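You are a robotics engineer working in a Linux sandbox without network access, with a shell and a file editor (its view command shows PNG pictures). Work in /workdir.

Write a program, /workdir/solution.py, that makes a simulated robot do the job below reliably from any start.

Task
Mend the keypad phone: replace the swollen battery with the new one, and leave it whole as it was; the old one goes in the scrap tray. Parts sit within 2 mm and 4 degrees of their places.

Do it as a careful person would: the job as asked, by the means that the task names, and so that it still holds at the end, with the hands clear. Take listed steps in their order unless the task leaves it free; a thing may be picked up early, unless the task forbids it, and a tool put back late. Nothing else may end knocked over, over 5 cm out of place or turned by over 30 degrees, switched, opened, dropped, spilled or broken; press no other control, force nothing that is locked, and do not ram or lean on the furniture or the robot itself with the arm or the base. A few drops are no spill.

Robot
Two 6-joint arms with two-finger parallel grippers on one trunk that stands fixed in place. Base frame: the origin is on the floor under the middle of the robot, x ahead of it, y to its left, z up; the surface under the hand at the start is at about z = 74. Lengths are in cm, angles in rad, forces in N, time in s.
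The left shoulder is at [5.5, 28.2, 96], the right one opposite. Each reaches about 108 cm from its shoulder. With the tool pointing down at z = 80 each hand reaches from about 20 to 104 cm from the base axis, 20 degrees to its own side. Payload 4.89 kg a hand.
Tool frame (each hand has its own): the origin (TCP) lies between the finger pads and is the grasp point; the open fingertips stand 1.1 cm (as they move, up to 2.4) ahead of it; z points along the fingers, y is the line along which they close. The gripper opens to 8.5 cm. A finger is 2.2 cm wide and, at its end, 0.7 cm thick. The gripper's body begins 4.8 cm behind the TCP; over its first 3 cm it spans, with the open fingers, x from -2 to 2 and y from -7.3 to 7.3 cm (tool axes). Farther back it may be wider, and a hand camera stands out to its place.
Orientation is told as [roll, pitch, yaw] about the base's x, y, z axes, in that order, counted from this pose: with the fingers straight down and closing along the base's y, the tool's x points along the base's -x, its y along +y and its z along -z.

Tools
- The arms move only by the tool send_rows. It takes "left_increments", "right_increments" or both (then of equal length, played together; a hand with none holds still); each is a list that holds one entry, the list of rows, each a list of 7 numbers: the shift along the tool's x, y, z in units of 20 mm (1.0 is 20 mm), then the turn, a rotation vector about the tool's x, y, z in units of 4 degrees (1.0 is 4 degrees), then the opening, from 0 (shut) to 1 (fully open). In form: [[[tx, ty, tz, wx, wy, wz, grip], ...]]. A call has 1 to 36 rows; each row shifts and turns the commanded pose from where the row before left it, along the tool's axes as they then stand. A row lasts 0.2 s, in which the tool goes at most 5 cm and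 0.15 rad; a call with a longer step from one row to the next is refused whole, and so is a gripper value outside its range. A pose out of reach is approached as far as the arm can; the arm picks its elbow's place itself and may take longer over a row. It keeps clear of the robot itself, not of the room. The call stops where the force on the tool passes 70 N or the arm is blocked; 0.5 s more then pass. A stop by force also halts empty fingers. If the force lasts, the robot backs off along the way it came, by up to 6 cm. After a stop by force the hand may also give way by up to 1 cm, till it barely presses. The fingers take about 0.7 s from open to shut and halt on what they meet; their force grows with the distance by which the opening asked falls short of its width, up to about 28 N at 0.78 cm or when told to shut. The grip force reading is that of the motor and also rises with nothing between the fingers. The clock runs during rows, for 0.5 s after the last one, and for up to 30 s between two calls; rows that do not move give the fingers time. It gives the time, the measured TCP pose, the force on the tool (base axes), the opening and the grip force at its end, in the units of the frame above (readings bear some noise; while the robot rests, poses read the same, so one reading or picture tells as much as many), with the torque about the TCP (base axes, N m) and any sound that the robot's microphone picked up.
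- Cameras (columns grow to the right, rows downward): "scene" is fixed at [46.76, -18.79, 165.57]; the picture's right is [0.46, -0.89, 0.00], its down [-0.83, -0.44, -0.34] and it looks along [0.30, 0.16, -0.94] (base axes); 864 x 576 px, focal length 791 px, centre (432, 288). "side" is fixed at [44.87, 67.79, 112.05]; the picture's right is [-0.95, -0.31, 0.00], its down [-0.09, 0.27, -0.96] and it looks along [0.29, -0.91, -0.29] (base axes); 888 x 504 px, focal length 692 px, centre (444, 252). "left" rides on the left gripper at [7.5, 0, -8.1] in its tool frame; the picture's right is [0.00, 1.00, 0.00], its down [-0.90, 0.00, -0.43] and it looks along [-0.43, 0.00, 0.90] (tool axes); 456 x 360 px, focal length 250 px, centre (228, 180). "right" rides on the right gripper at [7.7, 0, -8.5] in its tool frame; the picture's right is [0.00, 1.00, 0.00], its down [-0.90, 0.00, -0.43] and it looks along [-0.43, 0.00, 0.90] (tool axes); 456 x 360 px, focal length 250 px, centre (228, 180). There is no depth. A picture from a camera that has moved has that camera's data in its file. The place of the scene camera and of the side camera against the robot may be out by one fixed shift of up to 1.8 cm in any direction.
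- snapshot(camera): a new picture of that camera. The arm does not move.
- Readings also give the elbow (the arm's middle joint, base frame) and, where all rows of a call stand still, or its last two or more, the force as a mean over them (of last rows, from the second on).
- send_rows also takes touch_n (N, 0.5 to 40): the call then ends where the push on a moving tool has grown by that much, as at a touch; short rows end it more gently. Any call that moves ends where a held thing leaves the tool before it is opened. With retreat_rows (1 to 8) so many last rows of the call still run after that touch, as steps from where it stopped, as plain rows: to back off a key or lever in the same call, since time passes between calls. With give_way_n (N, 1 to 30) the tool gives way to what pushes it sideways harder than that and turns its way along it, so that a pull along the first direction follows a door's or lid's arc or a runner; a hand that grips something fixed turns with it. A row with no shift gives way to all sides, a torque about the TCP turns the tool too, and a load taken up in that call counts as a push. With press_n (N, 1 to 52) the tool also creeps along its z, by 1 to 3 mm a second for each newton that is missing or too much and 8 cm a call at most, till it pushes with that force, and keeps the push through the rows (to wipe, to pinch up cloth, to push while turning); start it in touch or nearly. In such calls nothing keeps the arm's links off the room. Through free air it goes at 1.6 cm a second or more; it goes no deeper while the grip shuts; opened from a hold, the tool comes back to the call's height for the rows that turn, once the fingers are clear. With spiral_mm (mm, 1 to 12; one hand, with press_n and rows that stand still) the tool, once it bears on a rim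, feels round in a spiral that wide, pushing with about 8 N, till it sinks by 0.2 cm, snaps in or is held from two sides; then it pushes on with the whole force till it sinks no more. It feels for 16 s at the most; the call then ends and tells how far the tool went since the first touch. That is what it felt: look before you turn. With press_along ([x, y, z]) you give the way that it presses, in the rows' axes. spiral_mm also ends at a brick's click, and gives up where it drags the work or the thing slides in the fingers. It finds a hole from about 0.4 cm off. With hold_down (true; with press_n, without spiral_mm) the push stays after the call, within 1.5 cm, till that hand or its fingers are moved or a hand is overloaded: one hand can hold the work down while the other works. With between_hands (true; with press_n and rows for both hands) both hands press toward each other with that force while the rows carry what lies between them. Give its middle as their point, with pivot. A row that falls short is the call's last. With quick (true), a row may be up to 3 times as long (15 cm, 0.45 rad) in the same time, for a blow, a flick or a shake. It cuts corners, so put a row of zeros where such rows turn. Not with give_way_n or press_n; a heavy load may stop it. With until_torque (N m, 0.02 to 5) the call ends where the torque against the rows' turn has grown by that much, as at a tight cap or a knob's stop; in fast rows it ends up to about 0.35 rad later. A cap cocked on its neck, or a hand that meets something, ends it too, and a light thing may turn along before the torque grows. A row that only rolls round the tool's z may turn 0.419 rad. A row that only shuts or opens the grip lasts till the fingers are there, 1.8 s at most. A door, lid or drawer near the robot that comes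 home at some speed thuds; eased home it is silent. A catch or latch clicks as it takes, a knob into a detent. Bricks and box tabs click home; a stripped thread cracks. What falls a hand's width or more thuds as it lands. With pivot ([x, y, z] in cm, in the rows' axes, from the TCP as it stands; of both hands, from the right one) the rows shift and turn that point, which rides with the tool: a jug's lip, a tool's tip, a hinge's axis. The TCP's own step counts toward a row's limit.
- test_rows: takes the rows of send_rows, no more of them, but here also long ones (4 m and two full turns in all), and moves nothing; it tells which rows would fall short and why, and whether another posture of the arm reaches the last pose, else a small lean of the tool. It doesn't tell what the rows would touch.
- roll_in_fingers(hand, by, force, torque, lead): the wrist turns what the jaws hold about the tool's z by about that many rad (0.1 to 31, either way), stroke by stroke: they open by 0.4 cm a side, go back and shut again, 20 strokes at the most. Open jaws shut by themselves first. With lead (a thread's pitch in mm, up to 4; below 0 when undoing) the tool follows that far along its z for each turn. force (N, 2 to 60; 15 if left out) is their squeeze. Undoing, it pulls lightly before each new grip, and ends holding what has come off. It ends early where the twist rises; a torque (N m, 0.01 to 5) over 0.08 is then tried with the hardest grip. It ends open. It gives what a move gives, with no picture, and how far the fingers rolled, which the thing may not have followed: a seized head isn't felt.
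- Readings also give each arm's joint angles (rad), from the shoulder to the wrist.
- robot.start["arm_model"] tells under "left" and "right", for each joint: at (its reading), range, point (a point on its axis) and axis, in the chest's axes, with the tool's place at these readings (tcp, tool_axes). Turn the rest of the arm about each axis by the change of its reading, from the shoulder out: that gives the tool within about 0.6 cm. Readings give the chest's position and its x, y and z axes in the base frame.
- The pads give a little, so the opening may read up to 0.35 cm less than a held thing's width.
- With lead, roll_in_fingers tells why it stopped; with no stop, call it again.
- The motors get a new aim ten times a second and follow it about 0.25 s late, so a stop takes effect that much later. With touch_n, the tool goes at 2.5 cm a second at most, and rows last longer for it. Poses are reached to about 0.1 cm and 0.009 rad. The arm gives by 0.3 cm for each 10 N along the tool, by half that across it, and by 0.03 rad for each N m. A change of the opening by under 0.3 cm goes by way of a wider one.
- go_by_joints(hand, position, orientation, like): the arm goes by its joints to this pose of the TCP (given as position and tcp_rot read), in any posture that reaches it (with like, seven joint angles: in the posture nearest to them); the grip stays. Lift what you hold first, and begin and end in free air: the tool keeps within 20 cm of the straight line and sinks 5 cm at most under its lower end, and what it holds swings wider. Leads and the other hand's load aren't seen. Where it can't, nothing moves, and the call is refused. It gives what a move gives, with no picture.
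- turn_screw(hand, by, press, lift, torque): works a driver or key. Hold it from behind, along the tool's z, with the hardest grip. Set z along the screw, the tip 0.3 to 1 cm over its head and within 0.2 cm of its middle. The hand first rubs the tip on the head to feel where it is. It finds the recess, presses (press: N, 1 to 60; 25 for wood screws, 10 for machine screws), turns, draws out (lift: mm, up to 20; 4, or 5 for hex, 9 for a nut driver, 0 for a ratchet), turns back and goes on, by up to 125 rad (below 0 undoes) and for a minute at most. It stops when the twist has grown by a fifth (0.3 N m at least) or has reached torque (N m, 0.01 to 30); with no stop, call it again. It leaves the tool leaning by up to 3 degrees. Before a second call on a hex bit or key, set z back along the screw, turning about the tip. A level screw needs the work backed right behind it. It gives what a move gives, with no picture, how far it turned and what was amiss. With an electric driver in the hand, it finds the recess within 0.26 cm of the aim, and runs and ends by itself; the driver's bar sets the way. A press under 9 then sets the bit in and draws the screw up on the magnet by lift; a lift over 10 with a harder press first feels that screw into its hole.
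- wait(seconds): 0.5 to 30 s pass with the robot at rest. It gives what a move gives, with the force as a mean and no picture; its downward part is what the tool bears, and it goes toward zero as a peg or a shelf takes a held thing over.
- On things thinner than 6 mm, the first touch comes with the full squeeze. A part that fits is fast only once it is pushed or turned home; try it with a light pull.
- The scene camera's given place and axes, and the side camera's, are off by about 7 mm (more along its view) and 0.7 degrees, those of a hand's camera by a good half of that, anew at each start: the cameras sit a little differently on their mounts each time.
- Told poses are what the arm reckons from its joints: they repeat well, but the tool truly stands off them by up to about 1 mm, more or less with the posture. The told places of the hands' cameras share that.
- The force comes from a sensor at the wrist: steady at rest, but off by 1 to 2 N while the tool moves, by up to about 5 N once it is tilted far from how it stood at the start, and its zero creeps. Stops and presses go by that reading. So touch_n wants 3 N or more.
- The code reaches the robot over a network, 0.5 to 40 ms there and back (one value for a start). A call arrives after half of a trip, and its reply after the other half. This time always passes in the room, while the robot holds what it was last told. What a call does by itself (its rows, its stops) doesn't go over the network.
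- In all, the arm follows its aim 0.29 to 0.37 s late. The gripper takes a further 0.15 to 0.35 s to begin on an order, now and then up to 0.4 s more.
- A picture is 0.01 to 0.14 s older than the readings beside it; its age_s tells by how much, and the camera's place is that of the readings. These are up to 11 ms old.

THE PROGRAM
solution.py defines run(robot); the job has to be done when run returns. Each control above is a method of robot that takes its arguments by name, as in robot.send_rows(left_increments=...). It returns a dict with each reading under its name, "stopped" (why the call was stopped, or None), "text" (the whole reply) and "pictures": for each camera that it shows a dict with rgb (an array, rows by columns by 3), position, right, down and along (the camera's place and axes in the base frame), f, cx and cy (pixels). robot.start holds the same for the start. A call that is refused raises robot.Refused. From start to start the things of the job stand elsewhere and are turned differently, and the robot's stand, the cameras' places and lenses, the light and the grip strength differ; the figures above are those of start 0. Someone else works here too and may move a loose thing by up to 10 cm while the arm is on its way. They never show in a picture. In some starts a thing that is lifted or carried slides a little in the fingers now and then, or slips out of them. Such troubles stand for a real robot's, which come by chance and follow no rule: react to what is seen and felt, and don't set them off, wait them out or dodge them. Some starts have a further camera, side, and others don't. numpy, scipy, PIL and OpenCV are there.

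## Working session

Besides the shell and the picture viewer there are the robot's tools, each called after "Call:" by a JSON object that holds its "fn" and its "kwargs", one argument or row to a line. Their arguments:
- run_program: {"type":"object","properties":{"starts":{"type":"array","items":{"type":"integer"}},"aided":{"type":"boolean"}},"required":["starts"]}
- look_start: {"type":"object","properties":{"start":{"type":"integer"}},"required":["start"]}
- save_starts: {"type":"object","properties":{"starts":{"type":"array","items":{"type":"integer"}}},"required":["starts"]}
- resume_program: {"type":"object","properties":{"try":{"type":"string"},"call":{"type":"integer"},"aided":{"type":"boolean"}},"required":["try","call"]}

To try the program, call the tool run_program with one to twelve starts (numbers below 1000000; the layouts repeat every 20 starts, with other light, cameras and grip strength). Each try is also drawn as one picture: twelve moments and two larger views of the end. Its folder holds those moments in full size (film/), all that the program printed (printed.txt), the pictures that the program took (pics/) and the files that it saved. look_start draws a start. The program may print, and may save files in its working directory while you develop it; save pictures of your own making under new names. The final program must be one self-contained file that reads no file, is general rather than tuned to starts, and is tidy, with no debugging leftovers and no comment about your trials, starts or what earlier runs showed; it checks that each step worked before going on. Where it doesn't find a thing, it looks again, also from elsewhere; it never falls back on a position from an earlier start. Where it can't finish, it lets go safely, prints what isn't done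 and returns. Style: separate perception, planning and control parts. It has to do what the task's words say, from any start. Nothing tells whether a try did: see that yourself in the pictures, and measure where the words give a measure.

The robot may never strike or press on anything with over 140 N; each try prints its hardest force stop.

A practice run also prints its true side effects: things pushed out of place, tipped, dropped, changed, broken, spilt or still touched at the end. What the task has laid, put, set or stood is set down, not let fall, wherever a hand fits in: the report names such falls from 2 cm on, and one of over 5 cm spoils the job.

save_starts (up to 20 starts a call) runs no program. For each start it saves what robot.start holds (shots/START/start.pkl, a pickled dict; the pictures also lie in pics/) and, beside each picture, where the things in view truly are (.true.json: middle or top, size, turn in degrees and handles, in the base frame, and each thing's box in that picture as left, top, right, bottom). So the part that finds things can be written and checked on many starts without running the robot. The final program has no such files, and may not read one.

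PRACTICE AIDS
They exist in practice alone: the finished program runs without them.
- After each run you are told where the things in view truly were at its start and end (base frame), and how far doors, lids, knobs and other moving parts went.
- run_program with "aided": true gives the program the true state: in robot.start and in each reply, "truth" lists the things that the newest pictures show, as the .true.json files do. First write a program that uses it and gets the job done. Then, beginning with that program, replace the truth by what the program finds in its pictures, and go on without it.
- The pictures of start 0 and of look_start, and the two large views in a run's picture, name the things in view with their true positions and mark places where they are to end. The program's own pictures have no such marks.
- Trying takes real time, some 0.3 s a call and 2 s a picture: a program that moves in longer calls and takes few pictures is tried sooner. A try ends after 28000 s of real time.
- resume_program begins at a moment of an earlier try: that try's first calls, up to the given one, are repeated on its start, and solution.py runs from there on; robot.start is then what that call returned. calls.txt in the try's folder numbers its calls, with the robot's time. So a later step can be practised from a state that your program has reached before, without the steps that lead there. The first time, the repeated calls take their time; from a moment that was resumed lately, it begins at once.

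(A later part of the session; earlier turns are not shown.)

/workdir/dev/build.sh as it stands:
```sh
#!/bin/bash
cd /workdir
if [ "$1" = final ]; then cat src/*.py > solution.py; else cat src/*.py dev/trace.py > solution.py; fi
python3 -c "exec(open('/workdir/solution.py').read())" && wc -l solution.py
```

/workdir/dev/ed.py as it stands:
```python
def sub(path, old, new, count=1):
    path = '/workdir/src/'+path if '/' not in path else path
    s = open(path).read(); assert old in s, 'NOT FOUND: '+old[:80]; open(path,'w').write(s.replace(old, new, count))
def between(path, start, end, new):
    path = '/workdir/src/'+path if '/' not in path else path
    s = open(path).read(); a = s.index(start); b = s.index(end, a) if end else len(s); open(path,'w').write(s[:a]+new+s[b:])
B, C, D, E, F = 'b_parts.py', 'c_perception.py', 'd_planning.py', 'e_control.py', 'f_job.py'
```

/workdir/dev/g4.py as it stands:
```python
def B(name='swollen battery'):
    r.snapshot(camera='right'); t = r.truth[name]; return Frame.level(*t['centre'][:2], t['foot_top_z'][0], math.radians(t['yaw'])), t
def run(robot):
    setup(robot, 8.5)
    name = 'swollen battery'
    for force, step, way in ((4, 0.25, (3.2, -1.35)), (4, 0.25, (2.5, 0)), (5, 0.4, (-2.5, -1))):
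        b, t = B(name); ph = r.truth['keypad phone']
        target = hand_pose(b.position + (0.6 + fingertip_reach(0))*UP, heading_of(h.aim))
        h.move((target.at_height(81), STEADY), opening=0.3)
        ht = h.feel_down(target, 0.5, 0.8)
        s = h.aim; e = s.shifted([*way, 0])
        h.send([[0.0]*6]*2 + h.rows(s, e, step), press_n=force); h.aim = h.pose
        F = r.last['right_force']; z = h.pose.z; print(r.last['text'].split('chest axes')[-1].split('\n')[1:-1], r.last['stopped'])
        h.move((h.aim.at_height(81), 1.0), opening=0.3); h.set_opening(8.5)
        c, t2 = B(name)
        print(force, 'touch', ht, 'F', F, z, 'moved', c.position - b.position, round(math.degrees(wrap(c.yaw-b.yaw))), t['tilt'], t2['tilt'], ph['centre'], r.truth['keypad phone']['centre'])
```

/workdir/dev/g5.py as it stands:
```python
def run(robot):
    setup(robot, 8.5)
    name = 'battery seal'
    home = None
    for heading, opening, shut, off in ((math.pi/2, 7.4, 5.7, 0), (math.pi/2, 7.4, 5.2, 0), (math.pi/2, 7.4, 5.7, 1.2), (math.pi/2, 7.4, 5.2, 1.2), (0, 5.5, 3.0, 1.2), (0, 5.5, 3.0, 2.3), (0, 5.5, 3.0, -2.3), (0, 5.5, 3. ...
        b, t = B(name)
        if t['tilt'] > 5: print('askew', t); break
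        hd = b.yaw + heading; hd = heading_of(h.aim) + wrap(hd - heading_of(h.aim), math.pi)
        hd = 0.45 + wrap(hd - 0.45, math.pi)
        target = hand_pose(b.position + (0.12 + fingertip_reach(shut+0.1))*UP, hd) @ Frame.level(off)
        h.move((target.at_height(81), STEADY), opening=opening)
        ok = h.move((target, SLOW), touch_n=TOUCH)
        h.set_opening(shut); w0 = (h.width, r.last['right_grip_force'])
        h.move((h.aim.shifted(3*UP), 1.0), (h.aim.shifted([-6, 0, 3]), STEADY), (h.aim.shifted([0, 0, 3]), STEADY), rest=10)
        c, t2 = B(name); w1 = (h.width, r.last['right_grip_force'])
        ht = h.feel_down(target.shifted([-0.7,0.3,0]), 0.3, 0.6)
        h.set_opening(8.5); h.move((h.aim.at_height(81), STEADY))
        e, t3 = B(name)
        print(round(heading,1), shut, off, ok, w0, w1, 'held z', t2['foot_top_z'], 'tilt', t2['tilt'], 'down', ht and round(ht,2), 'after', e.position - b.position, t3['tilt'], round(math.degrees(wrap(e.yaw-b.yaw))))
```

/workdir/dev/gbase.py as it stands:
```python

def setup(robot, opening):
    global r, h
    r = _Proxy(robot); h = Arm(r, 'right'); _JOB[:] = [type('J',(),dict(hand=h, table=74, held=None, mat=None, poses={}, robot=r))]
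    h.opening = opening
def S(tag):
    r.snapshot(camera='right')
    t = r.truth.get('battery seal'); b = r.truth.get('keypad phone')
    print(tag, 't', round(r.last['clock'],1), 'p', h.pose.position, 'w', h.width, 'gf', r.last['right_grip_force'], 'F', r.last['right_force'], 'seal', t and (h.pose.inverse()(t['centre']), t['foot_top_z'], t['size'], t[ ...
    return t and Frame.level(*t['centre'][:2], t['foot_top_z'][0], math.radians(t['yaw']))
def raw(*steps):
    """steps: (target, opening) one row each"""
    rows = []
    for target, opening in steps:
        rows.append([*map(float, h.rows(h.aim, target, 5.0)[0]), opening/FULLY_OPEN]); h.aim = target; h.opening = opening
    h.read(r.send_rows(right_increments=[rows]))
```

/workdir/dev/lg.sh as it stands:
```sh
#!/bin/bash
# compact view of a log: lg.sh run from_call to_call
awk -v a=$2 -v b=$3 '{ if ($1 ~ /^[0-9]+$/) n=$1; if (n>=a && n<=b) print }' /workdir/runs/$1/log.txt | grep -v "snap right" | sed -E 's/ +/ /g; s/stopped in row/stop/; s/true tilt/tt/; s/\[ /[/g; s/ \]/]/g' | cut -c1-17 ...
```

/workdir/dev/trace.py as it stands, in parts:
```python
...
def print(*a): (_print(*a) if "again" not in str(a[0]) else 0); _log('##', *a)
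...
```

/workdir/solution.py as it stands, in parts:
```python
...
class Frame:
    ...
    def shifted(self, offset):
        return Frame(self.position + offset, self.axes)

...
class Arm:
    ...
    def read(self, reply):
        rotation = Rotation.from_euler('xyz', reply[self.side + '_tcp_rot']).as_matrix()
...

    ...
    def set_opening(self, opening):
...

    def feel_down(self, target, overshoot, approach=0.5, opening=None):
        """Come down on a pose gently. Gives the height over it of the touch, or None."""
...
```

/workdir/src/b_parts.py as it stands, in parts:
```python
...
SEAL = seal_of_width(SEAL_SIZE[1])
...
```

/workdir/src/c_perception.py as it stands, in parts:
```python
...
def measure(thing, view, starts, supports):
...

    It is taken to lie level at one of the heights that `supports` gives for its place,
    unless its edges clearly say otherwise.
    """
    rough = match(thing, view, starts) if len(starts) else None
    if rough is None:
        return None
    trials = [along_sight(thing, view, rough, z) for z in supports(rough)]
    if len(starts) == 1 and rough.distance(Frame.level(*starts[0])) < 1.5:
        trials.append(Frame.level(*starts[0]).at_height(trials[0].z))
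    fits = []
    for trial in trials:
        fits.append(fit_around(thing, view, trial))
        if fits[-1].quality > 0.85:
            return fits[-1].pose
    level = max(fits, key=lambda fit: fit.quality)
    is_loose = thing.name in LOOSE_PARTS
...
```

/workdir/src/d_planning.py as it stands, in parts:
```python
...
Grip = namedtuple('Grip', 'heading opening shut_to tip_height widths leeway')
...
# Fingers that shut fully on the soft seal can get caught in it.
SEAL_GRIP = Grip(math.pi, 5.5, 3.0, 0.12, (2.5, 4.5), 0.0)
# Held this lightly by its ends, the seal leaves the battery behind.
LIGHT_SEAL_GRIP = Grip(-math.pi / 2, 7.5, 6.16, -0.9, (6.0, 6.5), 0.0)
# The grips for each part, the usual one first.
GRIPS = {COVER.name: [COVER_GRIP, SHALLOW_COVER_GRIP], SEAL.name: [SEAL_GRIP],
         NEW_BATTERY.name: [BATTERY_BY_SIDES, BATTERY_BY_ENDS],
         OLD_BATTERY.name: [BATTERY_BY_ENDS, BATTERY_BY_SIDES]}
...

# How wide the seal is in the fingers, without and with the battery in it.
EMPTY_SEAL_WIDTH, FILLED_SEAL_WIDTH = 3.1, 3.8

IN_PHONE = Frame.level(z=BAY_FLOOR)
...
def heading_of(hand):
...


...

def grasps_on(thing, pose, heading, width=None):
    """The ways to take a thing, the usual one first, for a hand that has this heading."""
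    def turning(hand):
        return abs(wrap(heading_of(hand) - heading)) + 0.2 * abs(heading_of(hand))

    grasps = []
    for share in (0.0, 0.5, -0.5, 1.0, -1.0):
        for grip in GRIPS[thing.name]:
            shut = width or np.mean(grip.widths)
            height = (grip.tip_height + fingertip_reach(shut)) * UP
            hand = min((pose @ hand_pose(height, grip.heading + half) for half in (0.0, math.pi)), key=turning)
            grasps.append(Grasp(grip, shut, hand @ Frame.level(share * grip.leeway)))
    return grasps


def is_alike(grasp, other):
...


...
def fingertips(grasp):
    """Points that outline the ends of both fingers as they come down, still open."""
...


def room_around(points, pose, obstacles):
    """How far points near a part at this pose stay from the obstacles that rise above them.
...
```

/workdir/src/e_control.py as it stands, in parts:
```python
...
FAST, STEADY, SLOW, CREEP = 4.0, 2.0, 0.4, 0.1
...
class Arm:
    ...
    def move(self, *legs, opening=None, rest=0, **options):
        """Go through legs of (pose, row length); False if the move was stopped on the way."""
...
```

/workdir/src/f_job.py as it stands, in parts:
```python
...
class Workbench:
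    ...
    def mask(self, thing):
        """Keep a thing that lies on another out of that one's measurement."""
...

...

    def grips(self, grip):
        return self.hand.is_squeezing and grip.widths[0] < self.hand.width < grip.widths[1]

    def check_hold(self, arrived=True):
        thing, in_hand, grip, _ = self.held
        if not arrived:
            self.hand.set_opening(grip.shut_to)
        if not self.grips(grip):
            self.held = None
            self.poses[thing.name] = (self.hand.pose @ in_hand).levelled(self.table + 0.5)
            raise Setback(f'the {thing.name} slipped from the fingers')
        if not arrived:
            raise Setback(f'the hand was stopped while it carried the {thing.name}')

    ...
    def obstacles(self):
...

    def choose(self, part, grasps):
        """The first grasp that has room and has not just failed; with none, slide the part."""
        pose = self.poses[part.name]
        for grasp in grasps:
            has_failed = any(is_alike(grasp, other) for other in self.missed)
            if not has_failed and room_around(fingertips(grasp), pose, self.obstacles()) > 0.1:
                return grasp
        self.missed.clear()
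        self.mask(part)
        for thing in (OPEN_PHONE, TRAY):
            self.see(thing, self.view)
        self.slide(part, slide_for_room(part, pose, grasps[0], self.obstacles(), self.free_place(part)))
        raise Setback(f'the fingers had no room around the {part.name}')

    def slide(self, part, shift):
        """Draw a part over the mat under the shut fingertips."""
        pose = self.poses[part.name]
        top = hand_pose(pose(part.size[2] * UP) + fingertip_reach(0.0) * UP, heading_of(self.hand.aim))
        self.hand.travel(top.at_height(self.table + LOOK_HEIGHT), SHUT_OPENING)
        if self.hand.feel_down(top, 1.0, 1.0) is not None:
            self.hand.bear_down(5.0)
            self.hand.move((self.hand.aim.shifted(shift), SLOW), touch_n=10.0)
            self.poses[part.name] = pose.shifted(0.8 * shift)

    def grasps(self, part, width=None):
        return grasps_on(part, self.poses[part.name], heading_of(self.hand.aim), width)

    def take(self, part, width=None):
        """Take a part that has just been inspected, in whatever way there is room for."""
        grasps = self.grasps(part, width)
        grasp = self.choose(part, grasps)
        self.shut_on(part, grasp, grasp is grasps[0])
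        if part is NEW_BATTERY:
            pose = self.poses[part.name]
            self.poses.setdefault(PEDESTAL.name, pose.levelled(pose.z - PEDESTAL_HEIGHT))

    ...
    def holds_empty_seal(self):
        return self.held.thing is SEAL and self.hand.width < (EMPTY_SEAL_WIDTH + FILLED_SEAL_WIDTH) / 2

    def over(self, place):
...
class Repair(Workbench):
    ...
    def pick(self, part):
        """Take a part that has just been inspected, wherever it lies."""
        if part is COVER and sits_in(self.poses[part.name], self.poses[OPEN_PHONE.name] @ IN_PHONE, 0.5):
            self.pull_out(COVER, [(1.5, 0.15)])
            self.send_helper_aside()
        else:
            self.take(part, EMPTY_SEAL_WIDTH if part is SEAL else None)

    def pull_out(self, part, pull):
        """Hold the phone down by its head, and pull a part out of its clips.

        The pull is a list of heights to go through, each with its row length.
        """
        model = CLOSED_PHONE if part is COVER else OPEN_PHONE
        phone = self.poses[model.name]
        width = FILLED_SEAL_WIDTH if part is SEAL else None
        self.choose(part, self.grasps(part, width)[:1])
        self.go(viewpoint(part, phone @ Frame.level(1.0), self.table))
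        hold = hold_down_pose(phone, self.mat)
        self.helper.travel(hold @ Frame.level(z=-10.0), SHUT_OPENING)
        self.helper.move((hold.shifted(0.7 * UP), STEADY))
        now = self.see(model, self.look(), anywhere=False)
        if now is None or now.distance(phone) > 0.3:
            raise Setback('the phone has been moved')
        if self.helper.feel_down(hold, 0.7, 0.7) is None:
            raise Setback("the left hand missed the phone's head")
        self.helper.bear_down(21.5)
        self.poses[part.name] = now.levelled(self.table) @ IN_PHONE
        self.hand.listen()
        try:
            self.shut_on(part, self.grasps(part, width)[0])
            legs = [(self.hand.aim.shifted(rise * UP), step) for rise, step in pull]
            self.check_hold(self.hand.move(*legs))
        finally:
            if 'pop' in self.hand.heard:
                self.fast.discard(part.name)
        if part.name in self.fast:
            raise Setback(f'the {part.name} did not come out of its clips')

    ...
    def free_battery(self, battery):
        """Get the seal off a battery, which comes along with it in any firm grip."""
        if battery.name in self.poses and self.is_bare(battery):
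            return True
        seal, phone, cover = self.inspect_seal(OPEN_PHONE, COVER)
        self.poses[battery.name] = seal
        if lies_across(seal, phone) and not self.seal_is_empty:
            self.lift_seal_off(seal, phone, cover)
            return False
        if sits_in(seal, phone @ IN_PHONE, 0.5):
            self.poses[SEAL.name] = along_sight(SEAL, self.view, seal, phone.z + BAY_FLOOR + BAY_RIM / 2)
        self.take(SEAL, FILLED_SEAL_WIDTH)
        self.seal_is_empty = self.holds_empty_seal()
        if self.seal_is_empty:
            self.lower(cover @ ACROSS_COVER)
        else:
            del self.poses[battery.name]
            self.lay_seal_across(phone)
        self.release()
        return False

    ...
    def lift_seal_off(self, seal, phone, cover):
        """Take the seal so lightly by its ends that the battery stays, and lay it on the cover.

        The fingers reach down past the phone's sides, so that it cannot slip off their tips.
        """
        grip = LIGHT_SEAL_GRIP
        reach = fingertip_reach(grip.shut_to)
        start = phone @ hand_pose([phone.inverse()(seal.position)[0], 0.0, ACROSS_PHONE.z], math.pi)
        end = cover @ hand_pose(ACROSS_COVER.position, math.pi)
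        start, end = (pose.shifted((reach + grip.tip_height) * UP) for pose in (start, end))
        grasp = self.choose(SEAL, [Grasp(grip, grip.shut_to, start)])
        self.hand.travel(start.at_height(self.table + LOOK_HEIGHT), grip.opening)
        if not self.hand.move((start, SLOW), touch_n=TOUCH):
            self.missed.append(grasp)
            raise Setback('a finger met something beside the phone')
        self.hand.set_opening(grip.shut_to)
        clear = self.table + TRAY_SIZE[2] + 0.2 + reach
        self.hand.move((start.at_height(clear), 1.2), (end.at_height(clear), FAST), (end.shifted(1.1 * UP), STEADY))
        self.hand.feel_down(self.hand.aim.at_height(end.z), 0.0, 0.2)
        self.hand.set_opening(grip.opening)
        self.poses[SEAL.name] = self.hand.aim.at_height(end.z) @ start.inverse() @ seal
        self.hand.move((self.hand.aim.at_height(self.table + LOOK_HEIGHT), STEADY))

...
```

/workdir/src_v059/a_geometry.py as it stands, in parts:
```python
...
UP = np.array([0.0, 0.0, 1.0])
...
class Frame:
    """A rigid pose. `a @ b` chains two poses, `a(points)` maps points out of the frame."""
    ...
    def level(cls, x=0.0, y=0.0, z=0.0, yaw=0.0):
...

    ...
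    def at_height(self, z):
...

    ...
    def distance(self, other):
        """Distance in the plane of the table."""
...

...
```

```bash
cd /workdir && head -2 dev/g4.py >> dev/gbase.py && cat src/*.py dev/trace.py dev/gbase.py dev/g5.py > solution.py
```

```text
(no output)
```

Call:
{"fn": "resume_program", "kwargs": {
  "try": "068_start16",
  "call": 227,
  "aided": true
}}

```text
start 16: the program ran to its end; ended at 419 s after 11 calls; force stops 0; side effects: kp seal is still touched; picture: runs/070_start16/film.png
truly, at the start (base frame, cm): keypad phone middle [66.4, 3.3, 75.0], turned -104.0 degrees; new battery middle [78.6, 12.5, 75.6], turned -58.0 degrees; yellow back cover middle [66.0, 2.0, 75.5], turned -104.0 degrees; scrap top [77.5, -22.0, 74.4], turned -90.0 degrees; tool housing middle [80.5, 25.0, 79.0], turned -90.0 degrees; winding rod middle [80.6, 31.9, 79.2], turned -90.0 degrees; knurled chuck nut middle [74.0, 28.5, 75.3], turned -90.0 degrees; chuck body middle [67.5, 32.0, 75.4], turned -90.0 degrees; nose piece middle [61.2, 25.0, 75.6], turned -90.0 degrees; grey parts board middle [71.0, 28.5, 75.4], turned -90.0 degrees; ball bearing middle [61.2, 32.0, 75.5], turned -90.0 degrees; battery board middle [78.6, 12.5, 74.6], turned -58.0 degrees; leaflet middle [98.4, 43.5, 87.3], turned -90.0 degrees; gearbox middle [80.5, 55.0, 76.6], turned -90.0 degrees; scrap tray middle [77.5, -22.0, 75.2], turned -90.0 degrees; grey parts board middle [71.0, 58.5, 74.6], turned -90.0 degrees
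truly, at the end (base frame, cm): keypad phone middle [66.6, 3.4, 75.0], turned -103.0 degrees; new battery middle [66.3, 2.0, 75.3], turned -103.0 degrees; battery seal middle [72.8, -11.2, 79.5], turned 162.0 degrees; yellow back cover middle [77.8, -1.6, 74.5], turned -103.0 degrees; swollen battery middle [77.5, -21.9, 74.7], turned 90.0 degrees; scrap top [77.5, -22.0, 74.4], turned -90.0 degrees; scrap tray middle [77.5, -22.0, 75.2], turned -90.0 degrees; battery board middle [78.6, 12.5, 74.6], turned -58.0 degrees; leaflet middle [102.0, -7.2, 87.3], turned -103.0 degrees; tool housing middle [80.5, 25.0, 79.0], turned -90.0 degrees; ball bearing middle [61.2, 32.0, 75.5], turned -90.0 degrees; grey parts board middle [71.0, 58.5, 74.6], turned -90.0 degrees; nose piece middle [61.2, 25.0, 75.6], turned -90.0 degrees; knurled chuck nut middle [74.0, 28.5, 75.3], turned -90.0 degrees; grey parts board middle [71.0, 28.5, 75.4], turned -90.0 degrees; chuck body middle [67.5, 32.0, 75.4], turned -90.0 degrees
1.6 5.7 0 True (5.77, 1.0) (5.74, 0.0) held z [74.0, 74.9] tilt 0 down 0.77 after [-4.1  0.2  3.7] 41 0
askew {'name': 'battery seal', 'centre': [72.8, -11.2, 79.5], 'size': [6.3, 4.3, 0.9], 'yaw': 162.0, 'tilt': 36, 'foot_top_z': [77.8, 81.1]}
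```

```bash
cd /workdir && python3 - <<'E'
s=open('dev/g5.py').read()
s=s.replace("((math.pi/2, 7.4, 5.7, 0), (math.pi/2, 7.4, 5.2, 0), (math.pi/2, 7.4, 5.7, 1.2), (math.pi/2, 7.4, 5.2, 1.2), (0, 5.5, 3.0, 1.2), (0, 5.5, 3.0, 2.3), (0, 5.5, 3.0, -2.3), (0, 5.5, 3.4, 2.3))","((0, 5.5, 3.0, 1.2), (0, 5.5, 3.0, 2.3), (0, 5.5, 3.0, -2.3), (0, 5.5, 3.0, 3.0), (math.pi/2, 7.4, 6.1, 0), (math.pi/2, 7.4, 5.0, 0), (math.pi/2, 7.4, 4.4, 0))")
s=s.replace("        ht = h.feel_down(","        if t2['foot_top_z'][0] < 75: print(heading, shut, off, 'not held', w0, w1, c.position-b.position); h.set_opening(8.5); continue\n        ht = h.feel_down(").replace("target.shifted([-0.7,0.3,0])","target.shifted([-0.3,0.3,0])")
open('dev/g5.py','w').write(s)
E
cat src/*.py dev/trace.py dev/gbase.py dev/g5.py > solution.py
```

```text
(no output)
```

Call:
{"fn": "resume_program", "kwargs": {
  "try": "068_start16",
  "call": 227,
  "aided": true
}}

```text
start 16: the program ran to its end; ended at 515 s after 64 calls; force stops 0; side effects: none; picture: runs/071_start16/film.png
truly, at the start (base frame, cm): keypad phone middle [66.4, 3.3, 75.0], turned -104.0 degrees; new battery middle [78.6, 12.5, 75.6], turned -58.0 degrees; yellow back cover middle [66.0, 2.0, 75.5], turned -104.0 degrees; scrap top [77.5, -22.0, 74.4], turned -90.0 degrees; tool housing middle [80.5, 25.0, 79.0], turned -90.0 degrees; winding rod middle [80.6, 31.9, 79.2], turned -90.0 degrees; knurled chuck nut middle [74.0, 28.5, 75.3], turned -90.0 degrees; chuck body middle [67.5, 32.0, 75.4], turned -90.0 degrees; nose piece middle [61.2, 25.0, 75.6], turned -90.0 degrees; grey parts board middle [71.0, 28.5, 75.4], turned -90.0 degrees; ball bearing middle [61.2, 32.0, 75.5], turned -90.0 degrees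; battery board middle [78.6, 12.5, 74.6], turned -58.0 degrees; leaflet middle [98.4, 43.5, 87.3], turned -90.0 degrees; gearbox middle [80.5, 55.0, 76.6], turned -90.0 degrees; scrap tray middle [77.5, -22.0, 75.2], turned -90.0 degrees; grey parts board middle [71.0, 58.5, 74.6], turned -90.0 degrees
truly, at the end (base frame, cm): keypad phone middle [66.6, 3.4, 75.0], turned -103.0 degrees; new battery middle [66.3, 2.0, 75.3], turned -103.0 degrees; battery seal middle [67.4, -9.5, 74.4], turned 162.0 degrees; yellow back cover middle [77.8, -1.6, 74.5], turned -103.0 degrees; swollen battery middle [77.5, -21.9, 74.7], turned 90.0 degrees; scrap top [77.5, -22.0, 74.4], turned -90.0 degrees; scrap tray middle [77.5, -22.0, 75.2], turned -90.0 degrees; battery board middle [78.6, 12.5, 74.6], turned -58.0 degrees; leaflet middle [102.0, -7.2, 87.3], turned -103.0 degrees; nose piece middle [61.2, 25.0, 75.6], turned -90.0 degrees; tool housing middle [80.5, 25.0, 79.0], turned -90.0 degrees; ball bearing middle [61.2, 32.0, 75.5], turned -90.0 degrees; grey parts board middle [71.0, 28.5, 75.4], turned -90.0 degrees; grey parts board middle [71.0, 58.5, 74.6], turned -90.0 degrees; knurled chuck nut middle [74.0, 28.5, 75.3], turned -90.0 degrees; chuck body middle [67.5, 32.0, 75.4], turned -90.0 degrees
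0 3.0 1.2 True (3.13, 2.3) (3.13, 2.2) held z [76.9, 77.8] tilt 0 down -0.07 after [-0.3  0.3  0. ] 0 0
0 3.0 2.3 True (3.13, 2.5) (3.13, 2.0) held z [76.9, 77.9] tilt 1 down -0.02 after [-0.3  0.3  0. ] 0 0
0 3.0 -2.3 not held (3.13, 2.6) (3.01, 0.0) [-4.7  0.5  0. ]
0 3.0 3.0 True (3.13, 2.1) (3.13, 2.2) held z [77.0, 77.9] tilt 0 down -0.15 after [-0.2  0.2  0. ] 0 0
1.5707963267948966 6.1 0 not held (6.11, 0.5) (6.08, 0.1) [-3.4  0.   0. ]
1.6 5.0 0 True (5.08, 1.5) (5.05, 0.8) held z [76.7, 77.7] tilt 0 down -0.14 after [-0.3  0.3  0. ] 0 0
1.6 4.4 0 True (4.56, 2.8) (4.53, 2.3) held z [76.6, 77.5] tilt 0 down 0.4 after [-0.3  0.3  0. ] 0 0
```

```bash
cd /workdir && python3 - <<'E'
exec(open('dev/ed.py').read())
sub(C,"rough.distance(Frame.level(*starts[0])) < 1.5:","rough.distance(Frame.level(*starts[0])) < 2.5:")
sub(D,"SEAL_GRIP = Grip(math.pi, 5.5, 3.0, 0.12, (2.5, 4.5), 0.0)\n","SEAL_BY_SIDES = Grip(math.pi, 5.5, 3.0, 0.12, (2.5, 4.5), 2.6)\nSEAL_BY_ENDS = Grip(-math.pi / 2, 7.4, 4.5, 0.12, (4.0, 6.5), 1.2)\n")
sub(D,"SHALLOW_COVER_GRIP], SEAL.name: [SEAL_GRIP],","SHALLOW_COVER_GRIP],\n         SEAL.name: [SEAL_BY_SIDES, SEAL_BY_ENDS],")
sub(D,"""# How wide the seal is in the fingers, without and with the battery in it.
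EMPTY_SEAL_WIDTH, FILLED_SEAL_WIDTH = 3.1, 3.8
""","""# How far the seal keeps the fingers short of the opening asked, without and with a battery in it.
EMPTY_SEAL_SPRING, FILLED_SEAL_SPRING = 0.1, 0.8
""")
sub(D,"def grasps_on(thing, pose, heading, width=None):","def grasps_on(thing, pose, heading, is_filled=False):")
sub(D,"""            shut = width or np.mean(grip.widths)
""","""            shut = np.mean(grip.widths)
            if thing is SEAL:
                shut = grip.shut_to + (FILLED_SEAL_SPRING if is_filled else EMPTY_SEAL_SPRING)
""")
between(F,"    def grips(self, grip):","    def check_hold(",'''    def grips(self, grip):
        """Whether the fingers hold something. A soft thing's push can dip for a moment."""
        for _ in range(3):
            if self.hand.is_squeezing and grip.widths[0] < self.hand.width < grip.widths[1]:
                return True
            self.hand.set_opening(grip.shut_to)
        return False

''')
between(F,"    def choose(self, part, grasps):","        self.mask(part)\n        for thing",'''    def choose(self, part, grasps):
        """The first grasp that has room and has not just failed; with none, slide the part.

        The seal is never slid, because a fingertip on its top gets caught in it.
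        """
        pose = self.poses[part.name]
        rooms = [room_around(fingertips(grasp), pose, self.obstacles()) for grasp in grasps]
        for grasp, room in zip(grasps, rooms):
            if room > 0.1 and not any(is_alike(grasp, other) for other in self.missed):
                return grasp
        self.missed.clear()
        if part is SEAL:
            return grasps[np.argmax(rooms)]
''')
between(F,"    def grasps(self, part, width=None):","        grasp = self.choose(part, grasps)",'''    def grasps(self, part, is_filled=False):
        return grasps_on(part, self.poses[part.name], heading_of(self.hand.aim), is_filled)

    def take(self, part, is_filled=False):
        """Take a part that has just been inspected, in whatever way there is room for."""
        grasps = self.grasps(part, is_filled)
''')
sub(F,"        return self.held.thing is SEAL and self.hand.width < (EMPTY_SEAL_WIDTH + FILLED_SEAL_WIDTH) / 2\n",
"        spring = self.hand.width - self.held.grip.shut_to\n        return self.held.thing is SEAL and spring < (EMPTY_SEAL_SPRING + FILLED_SEAL_SPRING) / 2\n")
sub(F,"self.take(part, EMPTY_SEAL_WIDTH if part is SEAL else None)","self.take(part)")
sub(F,"        width = FILLED_SEAL_WIDTH if part is SEAL else None\n","")
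sub(F,"self.grasps(part, width)[:1]","self.grasps(part, is_filled=True)[:1]")
sub(F,"self.grasps(part, width)[0]","self.grasps(part, is_filled=True)[0]")
sub(F,"self.take(SEAL, FILLED_SEAL_WIDTH)","self.take(SEAL, is_filled=True)")
E
grep -n "SEAL_WIDTH\|SEAL_GRIP" src/*.py; dev/lg.sh 068_start16 28 60 | cut -c1-150;  dev/lg.sh 068_start16 98 119 | cut -c1-170
```

```text
src/d_planning.py:18:LIGHT_SEAL_GRIP = Grip(-math.pi / 2, 7.5, 6.16, -0.9, (6.0, 6.5), 0.0)
src/f_job.py:488:        grip = LIGHT_SEAL_GRIP
 28 [54.2] r n=5 p=[71.23 0.93 79.23] F=[-0.6 0.5 0.1] w=5.39 gf=26.0 
## INJECT back cover f=0.49
 29 [56.0] r n=1 p=[71.23 0.94 79.24] F=[-0.1 0. 0.4] w=6.23 gf=0.1 
 30 [57.5] r n=1 p=[71.23 0.94 79.24] F=[-0.3 0.1 0.3] w=0.0 gf=18.9 
## Trying again: the back cover slipped from the fingers.
let_go
 31 [58.4] r n=1 p=[71.22 0.93 80.96] F=[-0.4 -0.1 0.1] w=0.0 gf=19.0 
take_cover_off
 32 [60.1] r n=2 p=[71.25 1.01 80.98] F=[0. 0.3 0.3] w=8.49 gf=0.1 
 find back cover: [71.62 0.64 74.] yaw -106.3 tilt 0.0 ERR [-0.04 0.01 -0.] -0.3 tt 0 q=[1.0]
take back cover
 find phone: [66.06 2. 74.] yaw -103.5 tilt 0.0 ERR [-0.05 -0.02 -0.] +0.5 tt 0 q=[1.0]
 find scrap tray: None (true [77.5, -22.0, 75.2] -90.0 t0) q=[]
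slide back cover
 34 [62.3] r n=2 p=[71.61 0.66 81.05] F=[0.3 0.1 0.7] w=0.37 gf=0.0 
 35 [66.9] r n=27 touch_n p=[71.63 0.71 77.46] F=[-0.3 0. 1.8] w=0.37 gf=0.7 stop 20 TOUCH
 36 [68.0] r n=2 p=[71.66 0.72 77.44] F=[-0.3 -0.1 4.4] w=0.15 gf=1.7 
 37 [69.7] r n=7 touch_n p=[72.77 0.14 77.45] F=[-0.3 -0.8 5.5] w=0.19 gf=2.1 stop 6 TOUCH
## Trying again: the fingers had no room around the back cover.
let_go
 38 [70.8] r n=2 p=[72.74 0.17 80.72] F=[-0.1 0.2 -0.5] w=0.25 gf=0.0 
take_cover_off
 39 [72.6] r n=2 p=[73.45 -0.07 80.92] F=[-0.4 0. 0.3] w=8.53 gf=0.1 
 find back cover: [72.11 0.47 74.] yaw -106.4 tilt 0.0 ERR [-0.07 -0.01 -0.] -0.4 tt 0 q=[1.0]
 41 [73.8] r n=2 p=[72.16 0.46 80.9] F=[0. -0.1 0.1] w=8.53 gf=0.0 
 find back cover: [72.11 0.47 74.] yaw -106.3 tilt 0.0 ERR [-0.07 -0.01 -0.] -0.3 tt 0 q=[1.0]
take back cover
 find phone: [66.06 2.01 74.] yaw -103.6 tilt 0.0 ERR [-0.06 -0.02 -0.] +0.4 tt 0 q=[0.96]
 find scrap tray: None (true [77.5, -22.0, 75.2] -90.0 t0) q=[]
slide back cover
 43 [76.4] r n=2 p=[72.1 0.46 80.97] F=[0.2 0.2 0.7] w=0.37 gf=0.1 
 44 [81.0] r n=27 touch_n p=[72.1 0.47 77.46] F=[-0.5 0.3 1.1] w=0.37 gf=0.0 stop 20 TOUCH
 45 [82.1] r n=2 p=[72.12 0.47 77.44] F=[-0.5 0.1 4.4] w=0.09 gf=0.1 
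 46 [83.5] r n=7 touch_n p=[72.79 0.18 77.47] F=[-0.7 0.2 3.] w=0.19 gf=0.1 stop 4 TOUCH
## Trying again: the fingers had no room around the back cover.
let_go
 47 [84.6] r n=2 p=[72.8 0.18 80.75] F=[-0.1 0.2 -0.2] w=0.28 gf=0.1 
take_cover_off
 48 [86.3] r n=2 p=[73.96 -0.28 80.83] F=[0. 0.3 0.6] w=8.53 gf=0.0 
 find back cover: [72.54 0.34 74.] yaw -106.2 tilt 0.0 ERR [-0.05 0.02 -0.] -0.2 tt 0 q=[1.0]
 50 [87.6] r n=2 p=[72.56 0.34 80.96] F=[0. -0.2 0.2] w=8.53 gf=0.1 
 find back cover: [72.54 0.35 74.] yaw -106.2 tilt 0.0 ERR [-0.05 0.02 -0.] -0.2 tt 0 q=[1.0]
take back cover
 find phone: [66.03 2.01 74.] yaw -103.5 tilt 0.0 ERR [-0.06 -0.05 -0.] +0.5 tt 0 q=[0.32, 1.0, 1.0, 1.0, 0.32]
 find scrap tray: None (true [77.5, -22.0, 75.2] -90.0 t0) q=[]
slide back cover
 52 [89.9] r n=2 p=[72.53 0.35 80.96] F=[0. 0.1 0.9] w=0.31 gf=0.1 
 53 [94.2] r n=27 touch_n p=[72.54 0.34 77.46] F=[-0.4 0. 1.] w=0.31 gf=0.1 stop 19 TOUCH
 54 [96.2] r n=2 p=[72.55 0.36 77.42] F=[-1. -0.2 4.6] w=0.0 gf=15.9 
 55 [97.7] r n=4 touch_n p=[73.87 -0.14 77.42] F=[-1.6 1.3 6.] w=0.0 gf=0.8 
## Trying again: the fingers had no room around the back cover.
let_go
 56 [98.7] r n=2 p=[73.85 -0.29 78.39] F=[-0.3 -0.2 0.] w=0.19 gf=0.1 stop 2 the held thing left the tool; the commanded pose is now the measured one
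take_cover_off
 57 [100.2] r n=4 p=[73.66 -0.1 80.9] F=[-0.3 -0.1 0.2] w=8.53 gf=0.0 
 find back cover: [73.46 0.06 74.] yaw -106.3 tilt 0.0 ERR [-0.07 0.04 -0.] -0.3 tt 0 q=[1.0]
take back cover
 59 [103.7] r n=13 touch_n p=[73.47 0.09 76.26] F=[0. 0. 0.8] w=7.01 gf=0.1 
 60 [105.7] r n=1 p=[73.47 0.09 76.26] F=[0. -0.1 0.9] w=5.39 gf=25.5 
lower
 find seal: [66.34 2.12 75.2] yaw 167.0 tilt 0.0 ERR [-0.04 -0.03 -0.] -0.0 tt 0 q=[1.0]
 find phone: [66.37 2.09 74.] yaw -102.7 tilt 0.0 ERR [-0.07 0.07 -0.] +0.3 tt 0 q=[0.58, 0.57, 0.58, 0.56, 1.0]
 find back cover: [77.34 -1.9 74.] yaw -103.4 tilt 0.0 ERR [-0.13 0.11 -0.] -0.4 tt 0 q=[1.0]
lift_seal_off
 99 [179.9] r n=13 p=[66.36 2.14 80.94] F=[-0.4 0. 0.5] w=7.53 gf=0.1 
 100 [183.2] r n=13 touch_n p=[66.36 2.16 76.18] F=[-0.6 0. 0.9] w=7.53 gf=0.1 
 101 [185.3] r n=1 p=[66.34 2.16 76.18] F=[-0.4 0. 0.4] w=6.32 gf=3.5 
 102 [186.4] r n=6 p=[66.42 2.16 77.48] F=[-0.7 0.2 1.6] w=6.2 gf=0.3 stop 3 the held thing left the tool; the commanded pose is now the measured one
 103 [187.5] r n=6 touch_n p=[66.37 2.14 77.33] F=[-0.8 -0.1 0.4] w=6.29 gf=2.3 stop 3 TOUCH
 104 [188.8] r n=1 p=[66.37 2.14 77.33] F=[-0.4 -0.3 0.5] w=7.53 gf=0.1 
 105 [189.9] r n=2 p=[66.33 2.14 81.05] F=[-0.6 0.2 0.] w=7.53 gf=0.1 
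free_battery old battery
 106 [191.0] r n=2 p=[66.31 2.12 81.05] F=[-0.3 0.2 -0.1] w=8.53 gf=0.0 
 find old battery: None q=[0.0, 0.0, 0.0, 0.0, 0.0, 0.0, 0.0, 0.0, 0.0, 0.0, 0.0, 0.0, 0.0, 0.0, 0.0]
 108 [195.0] r n=13 p=[66.31 2.12 81.04] F=[-0.6 0.2 0.5] w=8.53 gf=0.2 
 find seal: [66.35 2.09 75.2] yaw 166.8 tilt 0.0 ERR [0.07 -0.08 0.2] -0.2 tt 7 q=[0.86, 0.67, 0.86, 0.86, 0.86]
 find phone: [66.34 2.09 74.] yaw -102.8 tilt 0.0 ERR [-0.06 0.04 -0.] +0.2 tt 0 q=[0.45, 0.51, 0.46, 0.43, 0.87]
 find back cover: [77.3 -1.9 74.] yaw -103.2 tilt 0.0 ERR [-0.12 0.08 -0.] -0.2 tt 0 q=[1.0]
lift_seal_off
 110 [198.7] r n=13 p=[66.28 2.13 81.04] F=[0.1 0.1 0.3] w=7.53 gf=0.1 
 111 [202.0] r n=13 touch_n p=[66.35 2.16 76.22] F=[-0.2 0. 0.9] w=7.53 gf=0.1 
 112 [204.2] r n=1 p=[66.33 2.13 76.22] F=[-0.2 0. 0.8] w=6.32 gf=3.6 
 113 [205.4] r n=6 p=[66.4 2.15 77.8] F=[0. 0. 0.6] w=6.2 gf=0.9 stop 4 the held thing left the tool; the commanded pose is now the measured one
 114 [206.6] r n=7 touch_n p=[66.36 2.12 77.38] F=[-0.4 -0.3 0.6] w=6.2 gf=0.7 stop 3 TOUCH
 115 [207.9] r n=1 p=[66.36 2.12 77.39] F=[-0.1 -0.2 0.3] w=7.53 gf=0.0 
 116 [209.0] r n=2 p=[66.37 2.14 81.] F=[-0.4 -0.4 0.1] w=7.53 gf=0.3 
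free_battery old battery
 117 [210.1] r n=2 p=[66.33 2.02 81.02] F=[0. 0. 0.1] w=8.53 gf=0.1 
 find old battery: None q=[0.0, 0.0, 0.0, 0.0, 0.0, 0.0, 0.0, 0.0, 0.0, 0.0, 0.0, 0.0, 0.0, 0.0, 0.0]
 119 [213.9] r n=13 p=[66.35 2.12 81.01] F=[-0.4 -0.1 0.2] w=8.53 gf=0.0 
```

```bash
cd /workdir && python3 - <<'E'
exec(open('dev/ed.py').read())
sub(F,"""        self.hand.move((start.at_height(clear), 1.2), (end.at_height(clear), FAST), (end.shifted(1.1 * UP), STEADY))
""","""        legs = [(start.at_height(clear), 1.2), (end.at_height(clear), FAST), (end.shifted(1.1 * UP), STEADY)]
        if not self.hand.move(*legs):
            # The robot halts when the grip slackens, which it does as the battery stays behind.
            self.hand.move(*legs)
""")
sub(F,"SLOW), touch_n=10.0)","SLOW), touch_n=20.0)")
E
dev/build.sh; rm -rf src_v068; cp -r src src_v068; df -h /workdir | tail -1
```

```text
1678 solution.py
/dev/vda        252G  4.5G   77G   6% /
```

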